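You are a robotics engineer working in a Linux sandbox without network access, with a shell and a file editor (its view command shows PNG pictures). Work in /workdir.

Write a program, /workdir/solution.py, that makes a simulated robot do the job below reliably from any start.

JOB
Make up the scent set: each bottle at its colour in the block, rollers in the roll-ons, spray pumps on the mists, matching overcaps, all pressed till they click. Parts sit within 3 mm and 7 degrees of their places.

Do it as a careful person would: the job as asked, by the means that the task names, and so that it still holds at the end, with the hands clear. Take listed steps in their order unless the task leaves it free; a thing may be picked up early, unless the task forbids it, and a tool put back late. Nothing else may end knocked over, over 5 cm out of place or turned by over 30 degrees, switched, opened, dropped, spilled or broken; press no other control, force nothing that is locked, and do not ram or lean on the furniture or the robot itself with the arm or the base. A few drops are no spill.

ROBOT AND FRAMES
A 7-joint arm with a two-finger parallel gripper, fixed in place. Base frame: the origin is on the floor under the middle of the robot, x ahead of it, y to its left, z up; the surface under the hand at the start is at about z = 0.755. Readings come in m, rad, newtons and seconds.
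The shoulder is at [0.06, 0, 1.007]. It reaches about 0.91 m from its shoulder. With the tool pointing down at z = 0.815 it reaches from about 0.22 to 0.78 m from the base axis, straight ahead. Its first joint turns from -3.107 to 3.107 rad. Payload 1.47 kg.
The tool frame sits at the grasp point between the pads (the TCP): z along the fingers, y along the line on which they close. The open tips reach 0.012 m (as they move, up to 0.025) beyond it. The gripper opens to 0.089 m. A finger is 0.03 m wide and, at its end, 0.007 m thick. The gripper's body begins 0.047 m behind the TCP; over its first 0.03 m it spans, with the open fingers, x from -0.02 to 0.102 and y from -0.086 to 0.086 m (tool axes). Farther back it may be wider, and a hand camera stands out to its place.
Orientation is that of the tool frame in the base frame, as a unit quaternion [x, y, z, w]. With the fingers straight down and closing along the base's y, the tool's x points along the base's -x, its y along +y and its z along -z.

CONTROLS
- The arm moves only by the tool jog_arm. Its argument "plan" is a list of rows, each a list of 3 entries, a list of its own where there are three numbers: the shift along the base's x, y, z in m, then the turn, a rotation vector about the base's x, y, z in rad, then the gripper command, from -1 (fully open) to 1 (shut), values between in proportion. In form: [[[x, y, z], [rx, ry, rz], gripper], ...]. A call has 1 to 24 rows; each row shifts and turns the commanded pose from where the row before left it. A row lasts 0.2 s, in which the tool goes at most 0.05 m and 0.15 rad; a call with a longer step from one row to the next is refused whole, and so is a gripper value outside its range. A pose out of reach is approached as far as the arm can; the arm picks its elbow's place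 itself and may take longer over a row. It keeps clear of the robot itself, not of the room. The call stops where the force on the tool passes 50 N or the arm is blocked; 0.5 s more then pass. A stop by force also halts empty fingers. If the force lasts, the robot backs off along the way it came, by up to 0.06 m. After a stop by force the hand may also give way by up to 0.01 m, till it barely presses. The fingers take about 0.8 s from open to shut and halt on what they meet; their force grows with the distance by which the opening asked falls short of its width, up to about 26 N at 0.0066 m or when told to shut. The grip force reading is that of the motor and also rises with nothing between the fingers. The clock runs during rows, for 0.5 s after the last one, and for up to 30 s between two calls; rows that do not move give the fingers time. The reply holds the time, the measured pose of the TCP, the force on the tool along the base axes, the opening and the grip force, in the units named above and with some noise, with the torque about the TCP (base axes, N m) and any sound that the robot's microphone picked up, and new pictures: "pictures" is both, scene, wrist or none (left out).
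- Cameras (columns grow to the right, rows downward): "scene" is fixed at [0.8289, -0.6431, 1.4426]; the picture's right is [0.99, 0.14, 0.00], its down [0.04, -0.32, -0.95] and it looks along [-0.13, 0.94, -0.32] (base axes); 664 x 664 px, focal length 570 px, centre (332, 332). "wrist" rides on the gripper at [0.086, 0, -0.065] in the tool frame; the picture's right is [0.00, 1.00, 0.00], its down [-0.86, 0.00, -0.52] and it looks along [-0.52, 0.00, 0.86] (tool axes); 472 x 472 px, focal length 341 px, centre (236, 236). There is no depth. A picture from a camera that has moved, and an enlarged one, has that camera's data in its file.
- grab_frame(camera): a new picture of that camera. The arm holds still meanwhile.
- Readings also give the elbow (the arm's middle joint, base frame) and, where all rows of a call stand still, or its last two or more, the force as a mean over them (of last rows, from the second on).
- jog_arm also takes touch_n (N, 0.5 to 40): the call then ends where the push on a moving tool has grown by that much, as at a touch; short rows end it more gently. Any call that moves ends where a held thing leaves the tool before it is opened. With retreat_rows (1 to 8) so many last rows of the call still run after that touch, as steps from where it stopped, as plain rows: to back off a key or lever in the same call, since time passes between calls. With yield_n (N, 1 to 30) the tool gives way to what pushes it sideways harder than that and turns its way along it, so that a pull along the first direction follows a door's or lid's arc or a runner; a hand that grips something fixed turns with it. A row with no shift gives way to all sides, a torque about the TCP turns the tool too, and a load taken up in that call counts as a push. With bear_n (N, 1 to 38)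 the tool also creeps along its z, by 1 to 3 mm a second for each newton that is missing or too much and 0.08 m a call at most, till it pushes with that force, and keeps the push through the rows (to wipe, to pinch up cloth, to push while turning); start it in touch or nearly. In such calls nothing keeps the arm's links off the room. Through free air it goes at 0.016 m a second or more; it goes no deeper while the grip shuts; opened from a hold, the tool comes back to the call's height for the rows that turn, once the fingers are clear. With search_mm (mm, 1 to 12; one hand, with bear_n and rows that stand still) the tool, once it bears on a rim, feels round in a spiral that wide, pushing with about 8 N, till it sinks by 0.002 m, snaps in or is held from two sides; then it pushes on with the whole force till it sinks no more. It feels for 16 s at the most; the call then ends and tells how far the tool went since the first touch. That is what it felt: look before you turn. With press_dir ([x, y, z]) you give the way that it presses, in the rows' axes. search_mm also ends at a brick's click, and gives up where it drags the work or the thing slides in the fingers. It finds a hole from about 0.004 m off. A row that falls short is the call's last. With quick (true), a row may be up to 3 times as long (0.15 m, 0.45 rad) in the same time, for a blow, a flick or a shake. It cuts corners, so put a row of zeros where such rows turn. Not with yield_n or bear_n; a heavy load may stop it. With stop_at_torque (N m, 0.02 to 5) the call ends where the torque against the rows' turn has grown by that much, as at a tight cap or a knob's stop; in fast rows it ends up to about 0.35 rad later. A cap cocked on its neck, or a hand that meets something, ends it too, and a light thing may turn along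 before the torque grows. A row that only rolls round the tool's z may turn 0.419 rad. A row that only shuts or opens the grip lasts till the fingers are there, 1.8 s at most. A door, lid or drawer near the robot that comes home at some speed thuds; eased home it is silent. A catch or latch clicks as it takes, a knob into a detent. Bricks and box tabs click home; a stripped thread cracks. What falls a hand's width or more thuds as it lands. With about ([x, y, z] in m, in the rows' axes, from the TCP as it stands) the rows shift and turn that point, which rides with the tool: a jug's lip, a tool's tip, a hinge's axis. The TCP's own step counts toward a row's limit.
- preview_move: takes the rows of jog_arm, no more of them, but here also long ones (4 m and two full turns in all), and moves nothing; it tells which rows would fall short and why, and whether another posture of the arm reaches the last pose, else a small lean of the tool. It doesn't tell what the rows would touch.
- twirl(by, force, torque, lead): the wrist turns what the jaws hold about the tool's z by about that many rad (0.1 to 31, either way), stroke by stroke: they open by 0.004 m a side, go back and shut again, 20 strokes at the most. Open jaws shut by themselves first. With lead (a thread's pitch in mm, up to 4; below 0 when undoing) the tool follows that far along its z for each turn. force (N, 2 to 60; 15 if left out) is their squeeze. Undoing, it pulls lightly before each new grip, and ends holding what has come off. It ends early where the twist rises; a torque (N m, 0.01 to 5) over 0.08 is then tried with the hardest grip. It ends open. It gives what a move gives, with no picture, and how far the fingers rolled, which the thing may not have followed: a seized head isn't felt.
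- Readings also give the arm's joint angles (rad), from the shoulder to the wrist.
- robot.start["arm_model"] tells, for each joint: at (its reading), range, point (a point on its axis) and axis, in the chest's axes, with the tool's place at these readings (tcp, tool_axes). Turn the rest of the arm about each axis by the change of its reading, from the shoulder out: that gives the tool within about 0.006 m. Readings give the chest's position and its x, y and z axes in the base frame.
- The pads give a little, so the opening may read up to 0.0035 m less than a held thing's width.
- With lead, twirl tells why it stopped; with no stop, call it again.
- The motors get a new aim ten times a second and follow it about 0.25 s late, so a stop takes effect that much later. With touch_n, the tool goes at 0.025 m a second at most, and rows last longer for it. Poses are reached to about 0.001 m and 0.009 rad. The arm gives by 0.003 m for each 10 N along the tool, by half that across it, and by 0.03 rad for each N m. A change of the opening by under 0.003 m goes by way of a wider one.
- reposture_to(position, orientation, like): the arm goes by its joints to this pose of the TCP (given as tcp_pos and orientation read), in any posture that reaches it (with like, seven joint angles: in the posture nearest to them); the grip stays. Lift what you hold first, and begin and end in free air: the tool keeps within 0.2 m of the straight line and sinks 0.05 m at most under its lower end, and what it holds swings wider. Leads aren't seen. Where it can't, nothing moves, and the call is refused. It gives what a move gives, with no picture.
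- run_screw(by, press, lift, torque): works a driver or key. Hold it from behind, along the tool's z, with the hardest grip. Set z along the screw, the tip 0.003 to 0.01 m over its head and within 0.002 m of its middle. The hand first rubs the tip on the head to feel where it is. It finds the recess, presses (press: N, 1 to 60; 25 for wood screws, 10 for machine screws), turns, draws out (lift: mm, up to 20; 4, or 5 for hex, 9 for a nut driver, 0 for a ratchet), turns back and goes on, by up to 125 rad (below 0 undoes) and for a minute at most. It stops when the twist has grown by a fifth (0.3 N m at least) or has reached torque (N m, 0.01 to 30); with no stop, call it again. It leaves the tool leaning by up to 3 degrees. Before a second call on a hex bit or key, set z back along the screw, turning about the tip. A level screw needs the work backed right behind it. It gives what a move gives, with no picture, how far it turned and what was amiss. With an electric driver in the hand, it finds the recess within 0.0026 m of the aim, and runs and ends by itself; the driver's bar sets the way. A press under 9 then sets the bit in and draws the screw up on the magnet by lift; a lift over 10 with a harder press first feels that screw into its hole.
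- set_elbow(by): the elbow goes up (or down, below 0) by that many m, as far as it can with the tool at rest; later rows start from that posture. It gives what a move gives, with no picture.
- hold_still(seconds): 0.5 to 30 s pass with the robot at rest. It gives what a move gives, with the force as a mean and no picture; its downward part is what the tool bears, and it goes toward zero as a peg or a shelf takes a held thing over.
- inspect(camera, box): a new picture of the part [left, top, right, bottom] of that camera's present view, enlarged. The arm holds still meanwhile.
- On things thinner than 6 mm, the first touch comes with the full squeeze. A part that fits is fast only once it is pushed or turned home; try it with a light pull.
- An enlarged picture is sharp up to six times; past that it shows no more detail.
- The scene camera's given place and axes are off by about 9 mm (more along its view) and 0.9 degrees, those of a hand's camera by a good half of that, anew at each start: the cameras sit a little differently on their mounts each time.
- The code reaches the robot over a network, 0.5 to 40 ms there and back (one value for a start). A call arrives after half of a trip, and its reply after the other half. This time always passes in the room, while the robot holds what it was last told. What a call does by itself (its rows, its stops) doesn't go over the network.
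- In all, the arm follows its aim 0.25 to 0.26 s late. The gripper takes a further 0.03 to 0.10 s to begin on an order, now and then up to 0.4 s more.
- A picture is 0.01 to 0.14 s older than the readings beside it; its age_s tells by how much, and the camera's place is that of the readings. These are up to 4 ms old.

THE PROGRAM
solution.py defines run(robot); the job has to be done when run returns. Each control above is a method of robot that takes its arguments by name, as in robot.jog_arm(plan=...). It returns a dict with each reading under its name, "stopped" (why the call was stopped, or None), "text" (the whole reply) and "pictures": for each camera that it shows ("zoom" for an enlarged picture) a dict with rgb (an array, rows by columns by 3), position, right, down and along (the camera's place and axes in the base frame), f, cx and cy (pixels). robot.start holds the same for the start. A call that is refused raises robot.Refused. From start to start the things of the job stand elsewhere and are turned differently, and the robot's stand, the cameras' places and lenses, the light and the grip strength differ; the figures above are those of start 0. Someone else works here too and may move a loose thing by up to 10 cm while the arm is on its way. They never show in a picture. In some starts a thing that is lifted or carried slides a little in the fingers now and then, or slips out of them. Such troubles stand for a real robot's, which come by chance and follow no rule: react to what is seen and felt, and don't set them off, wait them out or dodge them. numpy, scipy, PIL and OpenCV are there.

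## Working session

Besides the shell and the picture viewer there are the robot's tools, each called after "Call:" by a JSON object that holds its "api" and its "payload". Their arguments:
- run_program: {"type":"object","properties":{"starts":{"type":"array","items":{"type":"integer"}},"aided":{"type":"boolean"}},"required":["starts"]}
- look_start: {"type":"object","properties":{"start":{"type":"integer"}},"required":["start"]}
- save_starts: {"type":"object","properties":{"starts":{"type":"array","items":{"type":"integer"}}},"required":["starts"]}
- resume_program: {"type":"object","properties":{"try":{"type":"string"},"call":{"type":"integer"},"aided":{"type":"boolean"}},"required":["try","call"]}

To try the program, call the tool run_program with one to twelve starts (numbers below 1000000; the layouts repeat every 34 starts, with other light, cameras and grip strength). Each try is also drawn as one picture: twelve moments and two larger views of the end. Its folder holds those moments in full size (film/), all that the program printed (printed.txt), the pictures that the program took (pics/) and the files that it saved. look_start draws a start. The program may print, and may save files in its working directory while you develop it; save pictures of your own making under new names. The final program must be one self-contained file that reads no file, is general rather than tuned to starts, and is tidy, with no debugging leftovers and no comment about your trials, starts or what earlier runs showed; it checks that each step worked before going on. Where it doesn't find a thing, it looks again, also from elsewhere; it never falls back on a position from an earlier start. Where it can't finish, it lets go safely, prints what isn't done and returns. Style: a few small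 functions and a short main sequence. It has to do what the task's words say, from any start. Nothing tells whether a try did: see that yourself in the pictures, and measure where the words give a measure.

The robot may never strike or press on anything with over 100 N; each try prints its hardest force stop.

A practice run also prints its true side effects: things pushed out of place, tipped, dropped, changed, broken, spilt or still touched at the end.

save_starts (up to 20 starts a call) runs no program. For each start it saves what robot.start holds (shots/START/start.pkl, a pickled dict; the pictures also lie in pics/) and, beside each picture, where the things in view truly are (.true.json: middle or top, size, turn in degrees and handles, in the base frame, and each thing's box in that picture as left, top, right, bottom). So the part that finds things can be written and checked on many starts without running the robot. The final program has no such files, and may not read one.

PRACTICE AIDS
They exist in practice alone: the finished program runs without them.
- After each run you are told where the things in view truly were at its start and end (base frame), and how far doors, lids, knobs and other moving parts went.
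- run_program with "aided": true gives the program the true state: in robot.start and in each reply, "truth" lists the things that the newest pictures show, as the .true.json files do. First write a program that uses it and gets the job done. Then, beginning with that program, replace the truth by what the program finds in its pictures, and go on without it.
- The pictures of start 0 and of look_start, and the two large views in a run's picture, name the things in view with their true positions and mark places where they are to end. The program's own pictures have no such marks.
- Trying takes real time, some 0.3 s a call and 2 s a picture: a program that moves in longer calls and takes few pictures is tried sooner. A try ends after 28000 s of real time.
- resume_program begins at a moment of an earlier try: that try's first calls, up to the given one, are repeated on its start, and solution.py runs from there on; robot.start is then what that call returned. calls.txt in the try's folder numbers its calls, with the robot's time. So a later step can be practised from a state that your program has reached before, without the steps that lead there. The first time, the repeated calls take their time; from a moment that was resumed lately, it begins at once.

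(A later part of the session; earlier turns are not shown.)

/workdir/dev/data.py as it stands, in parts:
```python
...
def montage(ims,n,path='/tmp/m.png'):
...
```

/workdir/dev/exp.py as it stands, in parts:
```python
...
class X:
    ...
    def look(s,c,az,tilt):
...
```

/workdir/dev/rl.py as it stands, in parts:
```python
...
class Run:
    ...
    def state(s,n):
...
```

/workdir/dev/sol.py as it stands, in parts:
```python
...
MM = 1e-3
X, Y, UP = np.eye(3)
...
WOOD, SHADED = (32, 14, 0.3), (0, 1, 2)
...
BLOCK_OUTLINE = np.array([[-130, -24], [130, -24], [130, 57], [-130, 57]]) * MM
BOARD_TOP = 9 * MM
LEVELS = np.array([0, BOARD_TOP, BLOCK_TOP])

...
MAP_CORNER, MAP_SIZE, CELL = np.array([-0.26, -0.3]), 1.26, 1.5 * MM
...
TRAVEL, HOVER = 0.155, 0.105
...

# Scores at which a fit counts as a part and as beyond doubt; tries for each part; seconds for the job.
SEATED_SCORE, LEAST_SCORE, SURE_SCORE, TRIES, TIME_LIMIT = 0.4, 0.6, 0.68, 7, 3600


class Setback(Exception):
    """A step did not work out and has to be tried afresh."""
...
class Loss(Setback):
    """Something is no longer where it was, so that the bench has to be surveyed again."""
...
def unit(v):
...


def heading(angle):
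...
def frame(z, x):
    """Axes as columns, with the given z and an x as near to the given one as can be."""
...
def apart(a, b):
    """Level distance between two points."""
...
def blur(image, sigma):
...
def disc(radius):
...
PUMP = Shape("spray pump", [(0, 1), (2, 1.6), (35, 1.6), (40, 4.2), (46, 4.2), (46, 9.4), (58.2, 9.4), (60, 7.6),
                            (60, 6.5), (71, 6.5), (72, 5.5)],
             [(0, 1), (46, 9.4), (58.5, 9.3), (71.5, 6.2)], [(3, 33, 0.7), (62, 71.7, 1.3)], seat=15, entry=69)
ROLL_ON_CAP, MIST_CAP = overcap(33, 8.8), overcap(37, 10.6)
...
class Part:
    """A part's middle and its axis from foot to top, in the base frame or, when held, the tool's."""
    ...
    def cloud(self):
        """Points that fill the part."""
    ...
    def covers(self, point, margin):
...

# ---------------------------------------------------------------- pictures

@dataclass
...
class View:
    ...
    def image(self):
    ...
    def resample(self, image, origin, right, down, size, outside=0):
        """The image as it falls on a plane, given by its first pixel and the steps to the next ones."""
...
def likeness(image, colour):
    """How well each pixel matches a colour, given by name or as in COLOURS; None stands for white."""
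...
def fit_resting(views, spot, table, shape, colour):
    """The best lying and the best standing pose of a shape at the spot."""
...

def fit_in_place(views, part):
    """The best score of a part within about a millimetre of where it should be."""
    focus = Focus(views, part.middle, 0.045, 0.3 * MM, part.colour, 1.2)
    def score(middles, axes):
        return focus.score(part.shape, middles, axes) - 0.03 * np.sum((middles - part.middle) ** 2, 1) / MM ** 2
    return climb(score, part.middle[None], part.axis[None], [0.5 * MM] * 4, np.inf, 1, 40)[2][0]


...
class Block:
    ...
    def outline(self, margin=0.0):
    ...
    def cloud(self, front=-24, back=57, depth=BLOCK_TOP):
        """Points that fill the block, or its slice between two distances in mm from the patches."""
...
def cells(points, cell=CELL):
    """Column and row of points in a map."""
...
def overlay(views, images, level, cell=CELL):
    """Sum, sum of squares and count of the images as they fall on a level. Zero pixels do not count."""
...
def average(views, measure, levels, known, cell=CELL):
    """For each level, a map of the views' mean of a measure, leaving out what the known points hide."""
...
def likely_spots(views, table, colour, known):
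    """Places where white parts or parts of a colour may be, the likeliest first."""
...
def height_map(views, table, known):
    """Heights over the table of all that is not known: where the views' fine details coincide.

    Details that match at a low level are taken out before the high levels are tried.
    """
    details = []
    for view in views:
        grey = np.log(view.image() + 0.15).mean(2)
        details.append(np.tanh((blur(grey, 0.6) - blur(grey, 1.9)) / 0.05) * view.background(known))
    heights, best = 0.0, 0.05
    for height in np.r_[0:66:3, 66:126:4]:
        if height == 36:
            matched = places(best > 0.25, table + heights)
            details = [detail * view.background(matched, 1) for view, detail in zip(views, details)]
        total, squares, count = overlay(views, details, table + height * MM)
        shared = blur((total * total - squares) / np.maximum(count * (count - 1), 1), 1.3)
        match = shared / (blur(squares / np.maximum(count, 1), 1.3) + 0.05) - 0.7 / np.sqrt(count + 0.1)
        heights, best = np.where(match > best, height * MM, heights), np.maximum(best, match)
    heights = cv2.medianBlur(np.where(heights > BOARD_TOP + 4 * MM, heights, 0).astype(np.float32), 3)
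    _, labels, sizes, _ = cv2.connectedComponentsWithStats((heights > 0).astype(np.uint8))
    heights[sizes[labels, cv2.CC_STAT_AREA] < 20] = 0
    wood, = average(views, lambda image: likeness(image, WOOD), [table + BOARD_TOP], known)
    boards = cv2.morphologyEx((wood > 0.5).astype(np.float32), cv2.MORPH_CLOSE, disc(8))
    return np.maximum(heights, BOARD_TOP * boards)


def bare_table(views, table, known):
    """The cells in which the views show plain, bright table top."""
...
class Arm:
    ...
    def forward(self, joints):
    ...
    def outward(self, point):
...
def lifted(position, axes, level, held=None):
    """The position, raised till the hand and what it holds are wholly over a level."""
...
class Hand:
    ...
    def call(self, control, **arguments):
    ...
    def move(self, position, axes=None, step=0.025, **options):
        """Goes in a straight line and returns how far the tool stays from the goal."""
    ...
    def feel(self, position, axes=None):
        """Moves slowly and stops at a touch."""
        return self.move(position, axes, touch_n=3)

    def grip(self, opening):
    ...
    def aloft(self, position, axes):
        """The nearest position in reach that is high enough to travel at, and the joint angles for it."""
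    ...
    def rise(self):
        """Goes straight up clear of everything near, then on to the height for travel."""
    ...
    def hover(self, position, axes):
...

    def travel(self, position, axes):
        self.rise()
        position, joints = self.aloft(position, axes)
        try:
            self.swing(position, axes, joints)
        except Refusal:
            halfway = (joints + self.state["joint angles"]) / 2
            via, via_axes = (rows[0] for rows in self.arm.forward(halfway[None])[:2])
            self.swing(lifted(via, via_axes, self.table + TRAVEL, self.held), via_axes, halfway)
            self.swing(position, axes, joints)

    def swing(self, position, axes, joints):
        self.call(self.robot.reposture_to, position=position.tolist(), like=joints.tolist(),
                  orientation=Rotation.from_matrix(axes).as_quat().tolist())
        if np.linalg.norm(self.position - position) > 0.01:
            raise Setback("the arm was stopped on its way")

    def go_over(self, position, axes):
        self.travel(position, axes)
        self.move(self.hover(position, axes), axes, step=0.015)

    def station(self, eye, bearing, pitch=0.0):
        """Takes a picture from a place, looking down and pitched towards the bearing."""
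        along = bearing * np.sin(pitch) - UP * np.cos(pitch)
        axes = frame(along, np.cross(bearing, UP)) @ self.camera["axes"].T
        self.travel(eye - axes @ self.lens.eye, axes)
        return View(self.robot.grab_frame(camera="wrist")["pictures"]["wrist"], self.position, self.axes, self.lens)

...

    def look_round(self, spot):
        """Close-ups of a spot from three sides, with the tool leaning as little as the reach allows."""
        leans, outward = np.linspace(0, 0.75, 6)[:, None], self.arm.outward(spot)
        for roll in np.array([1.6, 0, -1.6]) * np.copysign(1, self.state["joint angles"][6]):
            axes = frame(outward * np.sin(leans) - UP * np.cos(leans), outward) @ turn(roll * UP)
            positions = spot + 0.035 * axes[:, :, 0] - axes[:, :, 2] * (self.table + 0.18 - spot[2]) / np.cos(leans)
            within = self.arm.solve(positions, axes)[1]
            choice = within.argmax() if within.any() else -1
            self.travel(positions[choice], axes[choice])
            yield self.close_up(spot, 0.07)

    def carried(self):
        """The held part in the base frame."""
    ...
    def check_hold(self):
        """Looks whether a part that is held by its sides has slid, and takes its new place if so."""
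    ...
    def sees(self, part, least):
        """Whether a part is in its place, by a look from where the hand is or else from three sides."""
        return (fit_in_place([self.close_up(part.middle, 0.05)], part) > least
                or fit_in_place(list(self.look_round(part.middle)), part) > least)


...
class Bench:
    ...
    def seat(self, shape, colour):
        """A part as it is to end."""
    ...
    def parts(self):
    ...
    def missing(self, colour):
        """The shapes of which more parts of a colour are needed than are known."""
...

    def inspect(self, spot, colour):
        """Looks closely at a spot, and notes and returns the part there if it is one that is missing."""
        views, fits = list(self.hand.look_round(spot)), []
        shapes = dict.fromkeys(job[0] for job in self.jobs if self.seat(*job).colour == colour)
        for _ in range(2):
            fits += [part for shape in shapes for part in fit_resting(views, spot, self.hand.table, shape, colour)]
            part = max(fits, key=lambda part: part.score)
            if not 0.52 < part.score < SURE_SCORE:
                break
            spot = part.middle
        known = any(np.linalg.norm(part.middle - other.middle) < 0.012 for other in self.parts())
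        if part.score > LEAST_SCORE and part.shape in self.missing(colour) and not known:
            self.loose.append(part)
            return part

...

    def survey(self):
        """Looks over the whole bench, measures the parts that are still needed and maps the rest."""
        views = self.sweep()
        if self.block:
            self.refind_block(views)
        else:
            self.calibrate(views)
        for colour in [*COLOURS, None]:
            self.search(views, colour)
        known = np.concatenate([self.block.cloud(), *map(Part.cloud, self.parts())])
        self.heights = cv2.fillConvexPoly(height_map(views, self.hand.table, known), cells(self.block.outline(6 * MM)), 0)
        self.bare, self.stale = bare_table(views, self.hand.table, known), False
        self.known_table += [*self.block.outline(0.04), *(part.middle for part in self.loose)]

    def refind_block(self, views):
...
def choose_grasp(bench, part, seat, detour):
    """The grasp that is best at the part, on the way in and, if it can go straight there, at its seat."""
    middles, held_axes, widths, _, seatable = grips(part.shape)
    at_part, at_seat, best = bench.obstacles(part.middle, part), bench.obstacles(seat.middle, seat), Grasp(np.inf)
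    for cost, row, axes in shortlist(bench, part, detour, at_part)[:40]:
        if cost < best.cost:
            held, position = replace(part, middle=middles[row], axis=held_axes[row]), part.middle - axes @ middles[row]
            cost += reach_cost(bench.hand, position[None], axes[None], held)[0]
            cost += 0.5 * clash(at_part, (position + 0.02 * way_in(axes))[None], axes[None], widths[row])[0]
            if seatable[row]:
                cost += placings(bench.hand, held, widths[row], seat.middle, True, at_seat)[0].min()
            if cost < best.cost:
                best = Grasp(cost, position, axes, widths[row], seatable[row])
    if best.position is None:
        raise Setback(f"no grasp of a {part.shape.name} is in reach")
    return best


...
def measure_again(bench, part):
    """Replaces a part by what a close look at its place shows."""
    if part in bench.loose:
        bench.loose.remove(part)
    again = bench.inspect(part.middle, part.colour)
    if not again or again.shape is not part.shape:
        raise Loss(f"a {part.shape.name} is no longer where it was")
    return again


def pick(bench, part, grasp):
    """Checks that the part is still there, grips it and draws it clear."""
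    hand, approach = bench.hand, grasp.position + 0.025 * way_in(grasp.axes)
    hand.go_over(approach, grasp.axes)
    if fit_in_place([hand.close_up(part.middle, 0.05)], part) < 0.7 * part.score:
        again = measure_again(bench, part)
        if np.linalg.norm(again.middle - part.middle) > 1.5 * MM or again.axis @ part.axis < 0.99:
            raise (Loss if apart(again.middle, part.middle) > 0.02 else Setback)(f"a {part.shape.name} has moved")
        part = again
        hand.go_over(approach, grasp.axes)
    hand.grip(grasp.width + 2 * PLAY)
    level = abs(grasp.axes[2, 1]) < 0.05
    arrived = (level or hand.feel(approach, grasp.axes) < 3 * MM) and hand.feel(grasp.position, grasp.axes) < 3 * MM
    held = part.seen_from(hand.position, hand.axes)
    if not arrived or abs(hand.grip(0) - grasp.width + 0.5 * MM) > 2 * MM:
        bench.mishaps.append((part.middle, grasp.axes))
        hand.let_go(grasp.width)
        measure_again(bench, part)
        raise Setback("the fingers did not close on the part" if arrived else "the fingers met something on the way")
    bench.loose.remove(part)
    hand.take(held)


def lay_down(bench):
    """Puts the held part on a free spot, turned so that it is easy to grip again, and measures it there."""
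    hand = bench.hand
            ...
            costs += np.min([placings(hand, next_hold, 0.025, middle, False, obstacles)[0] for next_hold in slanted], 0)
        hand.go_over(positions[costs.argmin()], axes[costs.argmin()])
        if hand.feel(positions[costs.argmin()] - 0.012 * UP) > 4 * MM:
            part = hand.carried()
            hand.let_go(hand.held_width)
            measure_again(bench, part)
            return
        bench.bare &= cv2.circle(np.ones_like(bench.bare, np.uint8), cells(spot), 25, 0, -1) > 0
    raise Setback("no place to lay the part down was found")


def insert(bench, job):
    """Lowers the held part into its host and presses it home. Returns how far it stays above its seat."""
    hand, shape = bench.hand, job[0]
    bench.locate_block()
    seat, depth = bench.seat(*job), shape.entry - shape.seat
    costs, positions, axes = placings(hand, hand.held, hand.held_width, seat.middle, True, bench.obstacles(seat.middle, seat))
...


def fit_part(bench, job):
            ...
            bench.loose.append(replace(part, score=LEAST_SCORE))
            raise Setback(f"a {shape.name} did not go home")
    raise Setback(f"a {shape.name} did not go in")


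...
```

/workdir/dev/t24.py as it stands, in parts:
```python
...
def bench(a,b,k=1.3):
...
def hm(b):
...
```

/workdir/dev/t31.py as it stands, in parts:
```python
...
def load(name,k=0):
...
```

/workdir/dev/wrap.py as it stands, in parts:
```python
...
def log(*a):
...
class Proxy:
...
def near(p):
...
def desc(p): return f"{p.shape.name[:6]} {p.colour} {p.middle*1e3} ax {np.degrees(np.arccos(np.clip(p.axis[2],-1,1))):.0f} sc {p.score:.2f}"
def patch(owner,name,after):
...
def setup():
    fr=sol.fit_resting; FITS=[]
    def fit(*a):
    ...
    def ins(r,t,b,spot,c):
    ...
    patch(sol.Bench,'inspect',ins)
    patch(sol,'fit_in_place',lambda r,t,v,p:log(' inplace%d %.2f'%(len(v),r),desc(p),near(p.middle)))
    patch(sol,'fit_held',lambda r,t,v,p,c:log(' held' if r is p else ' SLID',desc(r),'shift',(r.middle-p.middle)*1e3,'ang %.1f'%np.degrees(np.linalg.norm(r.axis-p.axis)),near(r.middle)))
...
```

```bash
cd /workdir/dev; grep -c REFUSED ../runs/012*/log.txt; grep -h SETBACK ../runs/012*/log.txt | sed 's/\[.*s\] //' | sort | uniq -c | sort -rn; cat t31.py; cat t24.py | head -40
```

```text
../runs/012_start34/log.txt:4
../runs/012_start35/log.txt:10
../runs/012_start37/log.txt:0
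../runs/012_start38/log.txt:7
../runs/012_start39/log.txt:1
../runs/012_start40/log.txt:1
../runs/012_start42/log.txt:0
../runs/012_start46/log.txt:0
../runs/012_start48/log.txt:0
../runs/012_start50/log.txt:0
../runs/012_start60/log.txt:1
../runs/012_start61/log.txt:0
     33 SETBACK the fingers met something on the way
     24 SETBACK a move was refused: it found no way there; nothing moved
      6 SETBACK the fingers did not close on the part
      6 SETBACK a overcap did not go in
      4 SETBACK no place to lay the part down was found
      4 SETBACK a bottle did not go home
      2 SETBACK no bottle was found
      2 SETBACK a roller is no longer where it was
      1 SETBACK the part slipped out of the fingers
      1 SETBACK no roller was found
      1 SETBACK a spray pump is no longer where it was
      1 SETBACK a roller did not go in
      1 SETBACK a overcap is no longer where it was
      1 SETBACK a overcap has moved
      1 SETBACK a bottle has moved
      1 SETBACK a bottle did not go in
from t30 import *
import time,sys
def load(name,k=0):
    r=Run(name); n=r.surveys[k]; b,_=mk(name,f'survey{n}')
    vs=r.views(1,70,'grab_frame'); known=np.concatenate([b.block.cloud(),*map(Part.cloud,b.parts())])
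    return r,b,vs,known
def height_map2(views, table, known,e0=0.04,e1=0.12,sg=2.5,thr=0.85):
    details = []
    for view in views:
        grey = np.log(view.image() + 0.15).mean(2)
        details.append(np.tanh((blur(grey, 0.6) - blur(grey, 1.9)) / 0.05) * view.background(known))
    busy=[(ramp(blur(np.tanh((blur(g,0.6)-blur(g,1.9))/0.12)**2,sg),e0,e1)+1e-3).astype(np.float32)*v.background(known) for v in views for g in [np.log(v.image()+0.15).mean(2)]]
    heights, best = 0.0, 0.05; hull=0
    for height in np.r_[0:66:3, 66:126:4]:
        if height == 36:
            matched = places(best > 0.25, table + heights)
            details = [detail * view.background(matched, 1) for view, detail in zip(views, details)]
        total, squares, count = overlay(views, details, table + height * MM)
        shared = blur((total * total - squares) / np.maximum(count * (count - 1), 1), 1.3)
        match = shared / (blur(squares / np.maximum(count, 1), 1.3) + 0.05) - 0.7 / np.sqrt(count + 0.1)
        heights, best = np.where(match > best, height * MM, heights), np.maximum(best, match)
        total,_,count=overlay(views,busy,table+height*MM)
        hull=np.where(total/(count+0.5)>thr,height*MM,hull)
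    return heights,best,hull,busy
CASES=[('012_start50',[289,544,779]),('012_start39',[285,788,767]),('012_start60',[233,665,776])]
if __name__=='__main__':
    ims=[]
    for name,p in CASES:
        r,b,vs,known=load(name); p=np.array(p)*1e-3
        h,best,hull,busy=height_map2(vs,b.hand.table,known)
        i=np.argmin([apart(v.eye,p) for v in vs]); v=vs[i]
        ims.append(top(v,p)); px=0.2/375
        ims.append(np.dstack([v.resample(busy[i],p-(X-Y)*px*375/2,X*px,-Y*px,(375,375))*250]*3).astype(np.uint8))
        for m in (h,hull): b.heights=m.astype(np.float32); ims.append(local(b,p))
    montage(ims,4)
from rl import *
from relief import hcol
class R: pass
def mk(d,f):
    r=R(); r.start=pickle.load(open(f'/workdir/runs/{d}/start.pkl','rb')); r.start['pictures']['wrist']['rgb']=np.zeros((472,472,3)); hand=Hand(r); b=Bench(hand)
    b.block,hand.table,b.heights,b.bare,b.loose,b.done,*rest=pickle.load(open(f'/workdir/runs/{d}/{f}.pkl','rb'))
    S=lambda s:next(x for x in (BOTTLE,ROLLER,PUMP,ROLL_ON_CAP,MIST_CAP) if x.length==s.length)
    for p in b.loose: p.shape=S(p.shape)
    b.done=[(S(s),c) for s,c in b.done]
    return b,rest
def gd(p,r):
    c,pos,ax,w,d=r.cost,r.position,r.axes,r.width,r.seatable; h=p.seen_from(pos,ax)
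    return ('cost %.2f'%c,'direct' if d else 'RESTAGE','w',round(w*1e3),'tilt %.0f'%np.degrees(np.arccos(-ax[2,2].clip(-1,1))),'roll %.0f'%np.degrees(np.arcsin(ax[2,1])),'a %.0f'%np.degrees(np.arctan2(h.axis[0],-h.axis[2])),h.middle*1e3)
def bench(a,b,k=1.3):
    ang=np.arctan2(b.origin[1],b.origin[0]-.06)-np.pi/2; c,s=np.cos(ang),np.sin(ang); M=np.array([[c,s,0],[s,-c,0]])*k
    M[:,2]=np.array([450,200])-M[:,:2]@((b.origin[:2]-MAP_CORNER)/CELL)
    return cv2.warpAffine(a,M,(900,420),flags=cv2.INTER_NEAREST)
def hm(b):
    H=raised(b.heights,b.hand.table,b.block,b.parts()); im=hcol(H,H>0); im[(H==0)&b.bare]=(90,90,90); return bench(im,b.block)
if __name__=='__main__':
    b,_=mk('011_start27','survey365'); p=[p for p in b.loose if p.shape is BOTTLE][0]
    p.middle=np.array([.2515,.3675,.7675]); o=b.hand.arm.outward(p.middle)
    for a in range(0,360,45):
        p.axis=turn(np.radians(a)*UP)@o
        print(a,*gd(p,choose_grasp(b,p,b.seat(BOTTLE,'blue'),9)))
    montage([hm(b),hm(mk('011_start27','survey195')[0]),hm(mk('011_start1','survey345')[0]),hm(mk('011_start1','survey1944')[0])],2)
```

```bash
cd /workdir/dev; cat > t44.py <<'E'
from rl import *
np.set_printoptions(precision=2)
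for n in ('34','35','38','39','40','60'):
    r=Run('012_start'+n); last=None
    for i,c in enumerate(r.calls):
        if 'refused' in c[2]:
            s=r.state(i); p=np.array(c[1]['position']); q=np.array(s['tcp_pos'])
            f=lambda p:'r%.2f b%.0f z%.2f'%(np.hypot(p[0]-.06,p[1]),np.degrees(np.arctan2(p[1],p[0]-.06)),p[2])
            print(n,i+1,f(q),np.array(s['joint angles']),'->',f(p),np.array(c[1]['like']))
import json
B=[]
for f in glob.glob('/workdir/shots/*/pics/*scene.true.json'):
    t=json.load(open(f)); t=t if isinstance(t,list) else t.get('things',t)
    for o in t:
        if any(k in o['name'] for k in ('scent bottle','roller','pump','overcap')):
            p=o.get('centre') or o.get('middle') or o.get('top'); B.append((np.hypot(p[0]-.06,p[1]),np.degrees(np.arctan2(p[1],p[0]-.06))))
B=np.array(B); print(len(B),B.min(0),B.max(0))
E
OMP_NUM_THREADS=1 python t44.py
```

```text
34 818 r0.60 b45 z0.94 [ 0.74  0.47  0.06  1.5  -0.03  1.17 -1.52] -> r0.28 b123 z0.94 [ 2.14 -0.63 -0.    2.69  0.    1.08 -1.48]
34 820 r0.45 b84 z0.98 [ 1.28 -0.08  0.19  2.09 -0.    1.13 -1.52] -> r0.28 b123 z0.94 [ 2.14 -0.63 -0.    2.69  0.    1.08 -1.48]
34 1007 r0.73 b25 z0.95 [ 0.42  0.72  0.02  1.16 -0.03  0.96 -1.54] -> r0.28 b119 z0.94 [ 2.09 -0.67 -0.    2.71  0.    1.1  -1.47]
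34 1009 r0.52 b72 z1.01 [ 1.19  0.03  0.08  1.94 -0.02  1.03 -1.5 ] -> r0.28 b119 z0.94 [ 2.09 -0.67 -0.    2.71  0.    1.1  -1.47]
35 486 r0.48 b81 z0.93 [ 1.45  0.03  0.13  2.81  0.36 -0.75 -0.12] -> r0.46 b75 z0.96 [ 1.34 -0.19  0.07  2.36 -0.46  0.73  1.15]
35 487 r0.48 b81 z0.93 [ 1.45  0.03  0.13  2.81  0.36 -0.75 -0.12] -> r0.50 b86 z0.95 [ 1.39 -0.08  0.1   2.59 -0.05 -0.01  0.51]
35 510 r0.48 b82 z0.94 [ 1.54  0.02  0.07  2.81  0.41 -0.76 -0.14] -> r0.46 b75 z0.96 [ 1.34 -0.19  0.07  2.36 -0.45  0.73  1.14]
35 511 r0.48 b82 z0.94 [ 1.54  0.02  0.07  2.81  0.41 -0.76 -0.14] -> r0.51 b86 z0.95 [ 1.44 -0.09  0.07  2.58 -0.02 -0.01  0.5 ]
35 534 r0.48 b82 z0.94 [ 1.55  0.03  0.08  2.79  0.46 -0.76 -0.16] -> r0.46 b75 z0.96 [ 1.34 -0.19  0.07  2.36 -0.45  0.74  1.14]
35 535 r0.48 b82 z0.94 [ 1.55  0.03  0.08  2.79  0.46 -0.76 -0.16] -> r0.51 b87 z0.95 [ 1.45 -0.08  0.07  2.58  0.   -0.01  0.49]
35 558 r0.48 b82 z0.94 [ 1.33 -0.09  0.24  2.78  0.38 -0.48 -0.17] -> r0.46 b75 z0.96 [ 1.34 -0.18  0.06  2.36 -0.46  0.72  1.15]
35 559 r0.48 b82 z0.94 [ 1.33 -0.09  0.24  2.78  0.38 -0.48 -0.17] -> r0.49 b85 z0.95 [ 1.33 -0.14  0.15  2.57 -0.04  0.12  0.49]
35 582 r0.48 b82 z0.94 [ 1.35  0.02  0.26  2.81  0.43 -0.76 -0.15] -> r0.46 b75 z0.96 [ 1.34 -0.19  0.07  2.36 -0.45  0.73  1.14]
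35 583 r0.48 b82 z0.94 [ 1.35  0.02  0.26  2.81  0.43 -0.76 -0.15] -> r0.51 b87 z0.95 [ 1.35 -0.08  0.16  2.58 -0.01 -0.01  0.5 ]
38 225 r0.70 b74 z0.94 [ 1.28  0.72  0.04  1.13 -0.04  1.14 -1.53] -> r0.31 b133 z0.93 [ 2.33 -0.53  0.    2.63  0.    1.04 -1.49]
38 227 r0.52 b104 z0.99 [ 1.74  0.09  0.09  1.88 -0.02  1.09 -1.5 ] -> r0.31 b133 z0.93 [ 2.33 -0.53  0.    2.63  0.    1.04 -1.49]
38 366 r0.70 b69 z0.94 [1.2  0.72 0.   1.12 0.   1.15 1.55] -> r0.31 b120 z0.93 [ 2.1  -0.52  0.    2.62  0.    1.04  1.49]
38 368 r0.52 b95 z0.99 [ 1.64  0.1   0.01  1.87 -0.    1.09  1.52] -> r0.31 b120 z0.93 [ 2.1  -0.52  0.    2.62  0.    1.04  1.49]
38 850 r0.52 b51 z0.94 [ 0.74 -0.07  0.15  2.41  1.38  0.31  1.46] -> r0.46 b31 z0.94 [ 0.92 -0.24 -0.24  2.59  1.48  0.03 -1.6 ]
38 852 r0.49 b41 z0.96 [ 0.79 -0.2  -0.02  2.52  1.24  0.19  0.12] -> r0.46 b31 z0.94 [ 0.92 -0.24 -0.24  2.59  1.48  0.03 -1.6 ]
38 854 r0.49 b41 z0.96 [ 0.79 -0.2  -0.02  2.52  1.24  0.19  0.12] -> r0.46 b31 z0.94 [ 0.92 -0.24 -0.24  2.59  1.48  0.03 -1.6 ]
39 361 r0.79 b74 z0.95 [ 1.49  0.75 -0.23  1.58  0.1  -0.19  0.42] -> r0.50 b42 z0.94 [ 0.19  0.44  0.17  1.77  0.84  1.54 -2.29]
40 244 r0.47 b51 z0.97 [ 0.87 -0.27  0.02  2.48 -0.02  0.51  0.04] -> r0.58 b41 z0.96 [ 0.47  0.11  0.15  2.44 -0.37 -0.35  0.23]
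60 344 r0.43 b63 z0.97 [ 1.05 -0.38  0.08  2.56 -0.1   0.55  0.28] -> r0.54 b61 z0.96 [ 1.09 -0.01  0.01  2.61  0.12 -0.37 -0.08]
509 [ 0.33 -7.67] [ 0.82 98.25]
```

```bash
cd /workdir/dev; cat t30.py | head -30; cat > t45.py <<'E'
from t31 import *
ims=[]
for name in ('012_start50','012_start39'):
    r,b,vs,known=load(name)
    s=sum(overlay(vs,[v.image()[...,c]*~v.lens.fingers for v in vs],b.hand.table+.009)[[0,2]][None] * np.eye(3)[c][:,None,None,None] for c in range(3))
    im=(np.moveaxis(s[:,0]/(s[:,1]+1e-3),0,-1)*200).clip(0,255).astype(np.uint8)
    ims+=[bench(im,b.block),hm(b)]
montage(ims,2)
E
OMP_NUM_THREADS=1 python t45.py
```

```text
from t24 import *
def local(b,p,half=0.1,size=375,parts=True):
    H=raised(b.heights,b.hand.table,b.block,b.parts() if parts else []); im=hcol(H,H>0); im[(H==0)&b.bare]=(90,90,90)
    k=size/(2*half)*CELL; M=np.array([[k,0,0],[0,-k,0]],float); M[:,2]=size/2-M[:,:2]@((np.array(p[:2])-MAP_CORNER)/CELL)
    return cv2.warpAffine(im,M,(size,size),flags=cv2.INTER_NEAREST)
def top(v,p,half=0.1,size=375):
    p=np.array(p); px=2*half/size; right,down=X*px,-Y*px
    return (v.resample(v.image(),p-(right+down)*size/2,right,down,(size,size))*200).clip(0,255).astype(np.uint8)
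def both(name,p,k=0):
    r=Run(name); n=r.surveys[k]; b,_=mk(name,f'survey{n}'); p=np.array(p)*1e-3
    vs=r.views(1,72,'grab_frame'); v=min(vs,key=lambda v:apart(v.eye,p))
    return [top(v,p),local(b,p)]
if __name__=='__main__':
    montage(both('012_start35',[468,176,774])+both('012_start50',[616,35,774])+both('012_start60',[522,200,774])+both('012_start50',[289,544,779])+both('012_start39',[285,788,767])+both('012_start34',[717,279,762]),4)
```

View /tmp/m.png

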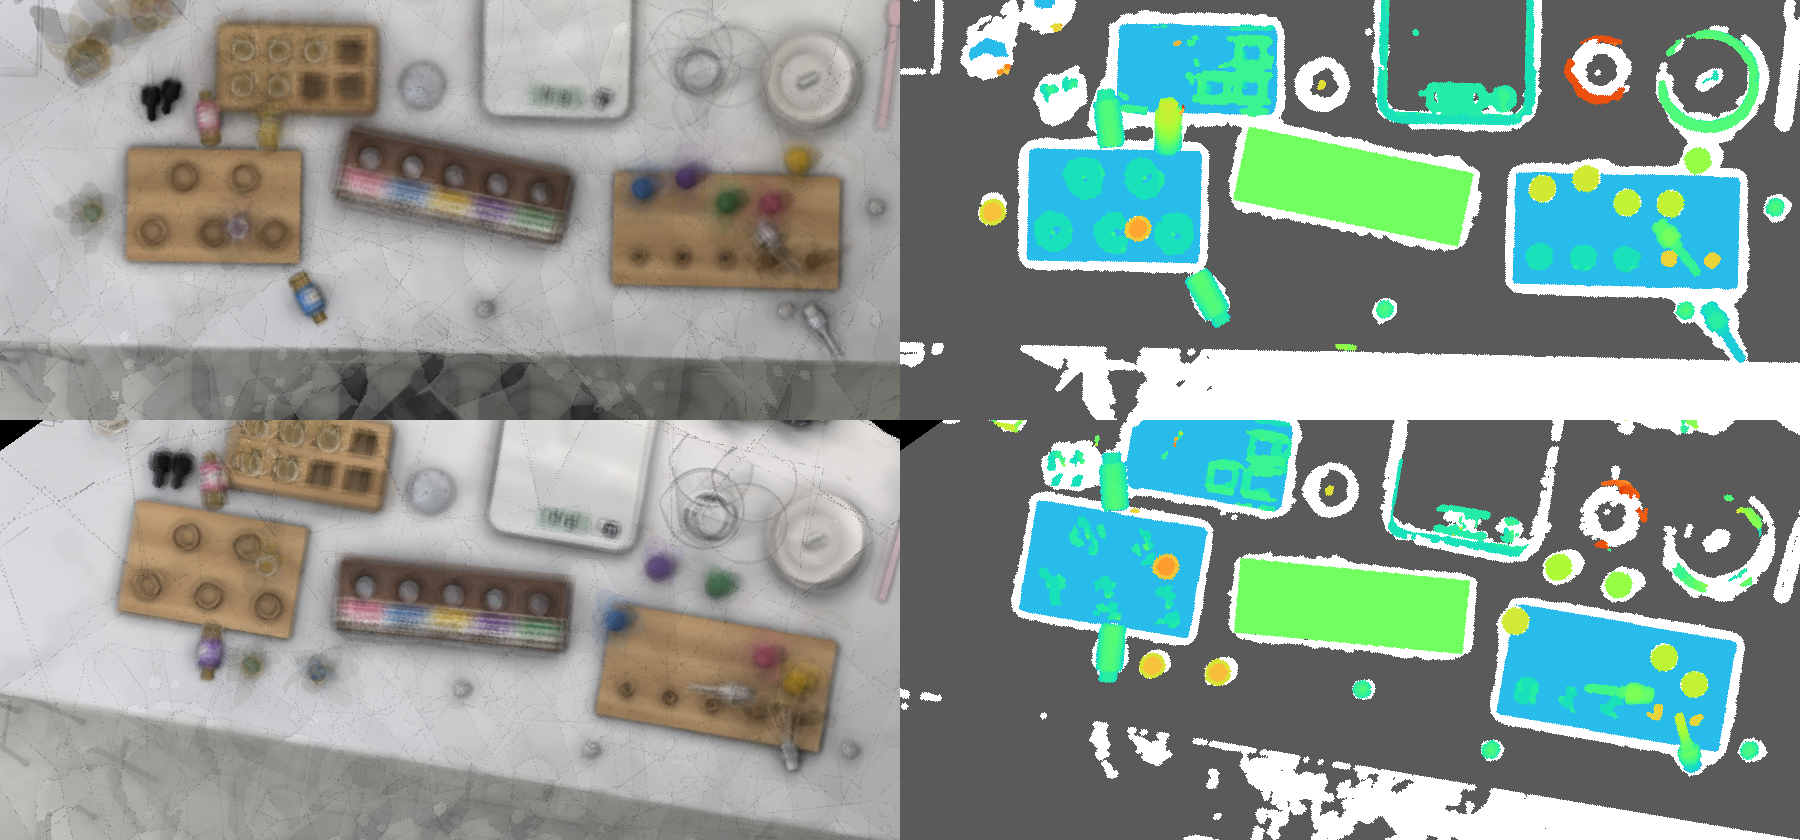

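```bash
cd /workdir/dev; cp sol.py sol_v2.py; cat > ed1.py <<'E'
s=open('sol.py').read()
def rep(a,b,n=1):
    global s
    assert s.count(a)==n,(s.count(a),a); s=s.replace(a,b)
# caps
rep('''def fit_in_place(views, part):''','''def right_way_up(views, cap):
    """The cap with its foot at the open end, which looks uneven where the closed end is smooth."""
    doubt = 0.0
    for view, side in product(views, (-1, 1)):
        end = cap.middle + side * cap.axis * cap.shape.length / 2
        facing = side * unit(view.eye - end) @ cap.axis
        if facing > 0.2:
            down, right = frame(cap.axis, view.eye - end).T[:2] * 2 * MM
            face = view.resample(blur(view.image().max(2), 1.5), end - 5.25 * right - 1.5 * down, right, down, (12, 4))
            doubt += side * facing * np.log(abs(np.diff(np.log(face + 0.02), 2)).mean() / 0.06 + 1e-3)
    return replace(cap, axis=-cap.axis) if doubt > 0 else cap


def fit_in_place(views, part):''')
rep("end - 5.25 * right","end - 5.5 * right")
rep("[(3, 33, 0.7), (62, 71.7, 1.3)]","[(3, 33, 0.9), (62, 71.7, 1.5)]")
# rack
rep('''    wood, = average(views, lambda image: likeness(image, WOOD), [table + BOARD_TOP], known)
    boards = cv2.morphologyEx((wood > 0.5).astype(np.float32), cv2.MORPH_CLOSE, disc(8))
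    return np.maximum(heights, BOARD_TOP * boards)
''','''    return heights


def woodwork(views, table, known):
    """Heights of the flat boards and of the smaller rack, which is taken to be full of clear glass bottles."""
    wood, = average(views, lambda image: likeness(image, WOOD), [table + BOARD_TOP], known)
    wood = cv2.morphologyEx((wood > 0.5).astype(np.uint8), cv2.MORPH_CLOSE, disc(4))
    rack = np.zeros_like(wood)
    for contour in cv2.findContours(wood, cv2.RETR_EXTERNAL, cv2.CHAIN_APPROX_SIMPLE)[0]:
        if 0.012 < cv2.contourArea(cv2.convexHull(contour)) * CELL ** 2 < 0.023:
            cv2.fillConvexPoly(rack, cv2.convexHull(contour), 1)
    boards = cv2.morphologyEx(wood, cv2.MORPH_CLOSE, disc(8))
    return np.max([BOARD_TOP * boards, RACK_TOP * rack, GLASS_TOP * cv2.erode(rack, disc(8))], 0).astype(np.float32)
''')
rep("BOARD_TOP = 9 * MM\n","BOARD_TOP, RACK_TOP, GLASS_TOP = 9 * MM, 22 * MM, 65 * MM\n")
rep('''        self.heights = cv2.fillConvexPoly(height_map(views, self.hand.table, known), cells(self.block.outline(6 * MM)), 0)
        self.bare, self.stale = bare_table(views, self.hand.table, known), False
        self.known_table += [*self.block.outline(0.04), *(part.middle for part in self.loose)]
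''','''        self.chart(views, known)
        self.stale = False

    def chart(self, views, known):
        """Maps all but the block and the parts. A standing pump hides the post that it stands in."""
        table = self.hand.table
        self.heights = np.maximum(height_map(views, table, known), woodwork(views, table, known))
        cv2.fillConvexPoly(self.heights, cells(self.block.outline(6 * MM)), 0)
        for part in self.loose:
            if part.shape is PUMP and part.axis[2] > 0.95:
                cv2.circle(self.heights, cells(part.middle), 6, part.middle[2] + 9 * MM - table, -1)
        self.bare = bare_table(views, table, known)
        self.known_table += [*self.block.outline(0.04), *(part.middle for part in self.loose)]
''')
rep('''        known = np.concatenate([self.block.cloud(), *map(Part.cloud, self.parts())])
        self.chart(views, known)
''','''        self.chart(views)
''')
rep('''    def chart(self, views, known):''','''    def chart(self, views):''')
rep('''        table = self.hand.table
        self.heights = np.maximum''','''        table, known = self.hand.table, np.concatenate([self.block.cloud(), *map(Part.cloud, self.parts())])
        self.heights = np.maximum''')
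# feel
rep('''        """Moves slowly and stops at a touch."""
        return self.move(position, axes, touch_n=3)
''','''        """Moves slowly, stops at a touch and tells whether the tool got there."""
        miss = self.move(position, axes, touch_n=3)
        if miss > 1.5 * MM and not self.state["stopped"]:
            miss = self.move(position, axes, touch_n=3)
        return miss < (3 if self.state["stopped"] else 5) * MM
''')
rep('''    arrived = (level or hand.feel(approach, grasp.axes) < 3 * MM) and hand.feel(grasp.position, grasp.axes) < 3 * MM
''','''    arrived = (level or hand.feel(approach, grasp.axes)) and hand.feel(grasp.position, grasp.axes)
''')
rep('''        if hand.feel(positions[costs.argmin()] - 0.012 * UP) > 4 * MM:
''','''        if not hand.feel(positions[costs.argmin()] - 0.012 * UP):
''')
# travel
a=s.index("    def travel(self, position, axes):"); b=s.index("    def go_over(")
s=s[:a]+'''    def travel(self, position, axes):
        """Goes to the nearest place aloft by the joints or, if that is refused, by straight steps along their way."""
        self.rise()
        position, joints = self.aloft(position, axes)
        try:
            self.call(self.robot.reposture_to, position=position.tolist(), like=joints.tolist(),
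                      orientation=Rotation.from_matrix(axes).as_quat().tolist())
        except Refusal:
            start = np.array(self.state["joint angles"])
            vias = self.arm.forward(np.linspace(start, joints, int(abs(joints - start).max() / 0.5) + 2)[1:-1])
            for via, via_axes in zip(*vias[:2]):
                self.move(lifted(via, via_axes, self.table + TRAVEL, self.held), via_axes)
            self.move(position, axes)
        if np.linalg.norm(self.position - position) > 0.01:
            raise Setback("the arm was stopped on its way")

    def stop_at(self, position, axes):
        """Travels and lets the arm come to rest for a picture."""
        self.travel(position, axes)
        self.call(self.robot.hold_still, seconds=0.5)

'''+s[b:]
rep("        self.travel(eye - axes @ self.lens.eye, axes)","        self.stop_at(eye - axes @ self.lens.eye, axes)")
rep("            self.travel(positions[choice], axes[choice])","            self.stop_at(positions[choice], axes[choice])")
rep('''    def look_round(self, spot):
        """Close-ups of a spot from three sides, with''','''    def look_round(self, spot, sides=3):
        """Close-ups of a spot from several sides, with''')
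rep('''        for roll in np.array([1.6, 0, -1.6]) * np.copysign(1, self.state["joint angles"][6]):''',
'''        for roll in np.linspace(1, -1, sides) * np.copysign(0.85 + sides / 4, self.state["joint angles"][6]):''')
rep("or else from three sides","or else from all round")
# inspect / search
a=s.index("    def inspect(self, spot, colour):"); b=s.index("    def survey(self):")
s=s[:a]+'''    def inspect(self, spot, colour, sides=3):
        """The part of a colour that best fits close-ups of a spot."""
        views, fits = list(self.hand.look_round(spot, sides)), []
        shapes = dict.fromkeys(job[0] for job in self.jobs if self.seat(*job).colour == colour)
        for _ in range(2):
            fits += [part for shape in shapes for part in fit_resting(views, spot, self.hand.table, shape, colour)]
            part = max(fits, key=lambda part: part.score)
            if not DOUBTFUL_SCORE < part.score < SURE_SCORE:
                break
            spot = part.middle
        return right_way_up(views, part) if part.shape.name == "overcap" else part

    def wants(self, part, least):
        """Whether a fit is good enough, new and of a shape that is missing."""
        known = any(np.linalg.norm(part.middle - other.middle) < 0.012 for other in self.parts())
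        return part.score > least and part.shape in self.missing(part.colour) and not known

    def find(self, spots, colour):
        """Notes the missing parts of a colour at these spots. Doubtful fits get a second, longer look."""
        doubts = []
        for spot in spots:
            if self.missing(colour) and not any(part.covers(spot, 0.006) for part in self.parts()):
                part = self.inspect(spot, colour)
                (self.loose if self.wants(part, LEAST_SCORE) else doubts).append(part)
        doubts = [part for part in best_first(doubts) if self.wants(part, DOUBTFUL_SCORE)]
        for part in best_first(self.inspect(part.middle, colour, 6) for part in doubts[:4]):
            if self.wants(part, LEAST_SCORE - 0.05):
                self.loose.append(part)

    def search(self, views, colour):
        """Drops the parts of a colour that the views no longer show, and finds those that are missing."""
        spots = likely_spots(views, self.hand.table, colour, self.block.cloud(-22, 8, 0))
        spots = [spot for spot in spots if 0.29 < apart(spot, self.hand.arm.shoulder) < 0.88
                 and self.hand.arm.outward(spot) @ heading(np.pi / 4) > 0.5]
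        def shown(part):
            return any(part.covers(spot, 0.01) for spot in spots)
        self.loose = [part for part in self.loose if part.colour != colour or shown(part)]
        stack = [self.seat(*job) for job in self.done if job[1] == colour]
        if stack and not shown(stack[0]) and not self.hand.sees(stack[-1], SEATED_SCORE):
            self.done = [job for job in self.done if job[1] != colour]
        self.find(spots[:10 if colour else 18], colour)

'''+s[b:]
rep('''# ---------------------------------------------------------------- pictures
''','''def best_first(parts):
    return sorted(parts, key=lambda part: -part.score)


# ---------------------------------------------------------------- pictures
''')
rep('''# Scores at which a fit counts as a part and as beyond doubt; tries for each part; seconds for the job.
SEATED_SCORE, LEAST_SCORE, SURE_SCORE, TRIES, TIME_LIMIT = 0.4, 0.6, 0.68, 7, 3600
''','''# Scores at which a fit counts as seated, as worth a second look, as a part and as beyond doubt.
SEATED_SCORE, DOUBTFUL_SCORE, LEAST_SCORE, SURE_SCORE = 0.4, 0.47, 0.6, 0.68

# Tries for each part, and seconds for the job.
TRIES, TIME_LIMIT = 7, 3600
''')
rep('''    again = bench.inspect(part.middle, part.colour)
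    if not again or again.shape is not part.shape:
        raise Loss(f"a {part.shape.name} is no longer where it was")
    return again
''','''    for sides, least in ((3, LEAST_SCORE), (6, LEAST_SCORE - 0.05)):
        again = bench.inspect(part.middle, part.colour, sides)
        if again.shape is part.shape and bench.wants(again, least):
            bench.loose.append(again)
            return again
        if again.score < DOUBTFUL_SCORE - 0.05:
            break
    raise Loss(f"the {part.shape.name} is no longer where it was")
''')
rep('f"a {part.shape.name} has moved"','f"the {part.shape.name} has moved"')
rep('f"a {shape.name} did not go home"','f"the {shape.name} did not go home"')
rep('f"a {shape.name} did not go in"','f"the {shape.name} did not go in"')
rep('f"no grasp of a {part','f"no grasp of the {part')
# insert
rep('''    hand.go_over(positions[costs.argmin()], axes[costs.argmin()])
    hand.check_hold()
    axes = Rotation.align_vectors(UP, hand.carried().axis)[0].as_matrix() @ hand.axes
    position, hand.clicked = seat.middle - axes @ hand.held.middle, False
    def short():
        return hand.position[2] - position[2]
    if hand.feel(position + (depth + 5 * MM) * UP, axes) < 3 * MM:
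        hand.feel(position - 4 * MM * UP, axes)
''','''    hand.stop_at(positions[costs.argmin()], axes[costs.argmin()])
    hand.check_hold()
    axes = Rotation.align_vectors(UP, hand.carried().axis)[0].as_matrix() @ axes[costs.argmin()] ...
''') if False else None
rep('''    hand.go_over(positions[costs.argmin()], axes[costs.argmin()])
    hand.check_hold()
    axes = Rotation.align_vectors(UP, hand.carried().axis)[0].as_matrix() @ hand.axes
    position, hand.clicked = seat.middle - axes @ hand.held.middle, False
    def short():
        return hand.position[2] - position[2]
    if hand.feel(position + (depth + 5 * MM) * UP, axes) < 3 * MM:
        hand.feel(position - 4 * MM * UP, axes)
''','''    hand.stop_at(positions[costs.argmin()], axes[costs.argmin()])
    hand.check_hold()
    axes = Rotation.align_vectors(UP, hand.carried().axis)[0].as_matrix() @ hand.axes
    position, hand.clicked = seat.middle - axes @ hand.held.middle, False
    def short():
        return hand.position[2] - position[2]
    hand.move(hand.hover(position, axes), axes, step=0.015)
    if hand.feel(position + (depth + 5 * MM) * UP, axes):
        for _ in range(3):
            before = short()
            hand.feel(position - 4 * MM * UP, axes)
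            if short() < 3 * MM or short() > before - 2 * MM or hand.clicked:
                break
''')
rep('''    hand, shape = bench.hand, job[0]
    for _ in range(3):
        short = insert(bench, job)''','''    hand, shape = bench.hand, job[0]
    for _ in range(2):
        short = insert(bench, job)''')
open('sol.py','w').write(s)
E
python ed1.py && python - <<'E'
import re
s=open('/workdir/dev/wrap.py').read()
a=s.index("    fr=sol.fit_resting"); b=s.index("    patch(sol,'fit_in_place'")
s=s[:a]+'''    def ins(p,t,b,spot,c,sides=3):
        log('fit' if b.wants(p,.6 if sides==3 else .55) else 'rej',spot*1e3,'->',desc(p),sides,near(p.middle))
    patch(sol.Bench,'inspect',ins)
    patch(sol,'right_way_up',lambda r,t,v,p:r is p or log(' flipped'))
'''+s[b:]
open('/workdir/dev/wrap.py','w').write(s)
E
cat > t46.py <<'E'
from t31 import *
ims=[]
for name in sorted(os.path.basename(d) for d in glob.glob('/workdir/runs/012*')):
    r,b,vs,known=load(name); b.chart(vs); ims.append(cv2.resize(hm(b),(600,280),interpolation=cv2.INTER_AREA))
montage(ims,3)
E
OMP_NUM_THREADS=1 python t46.py
```

```text
(no output)
```

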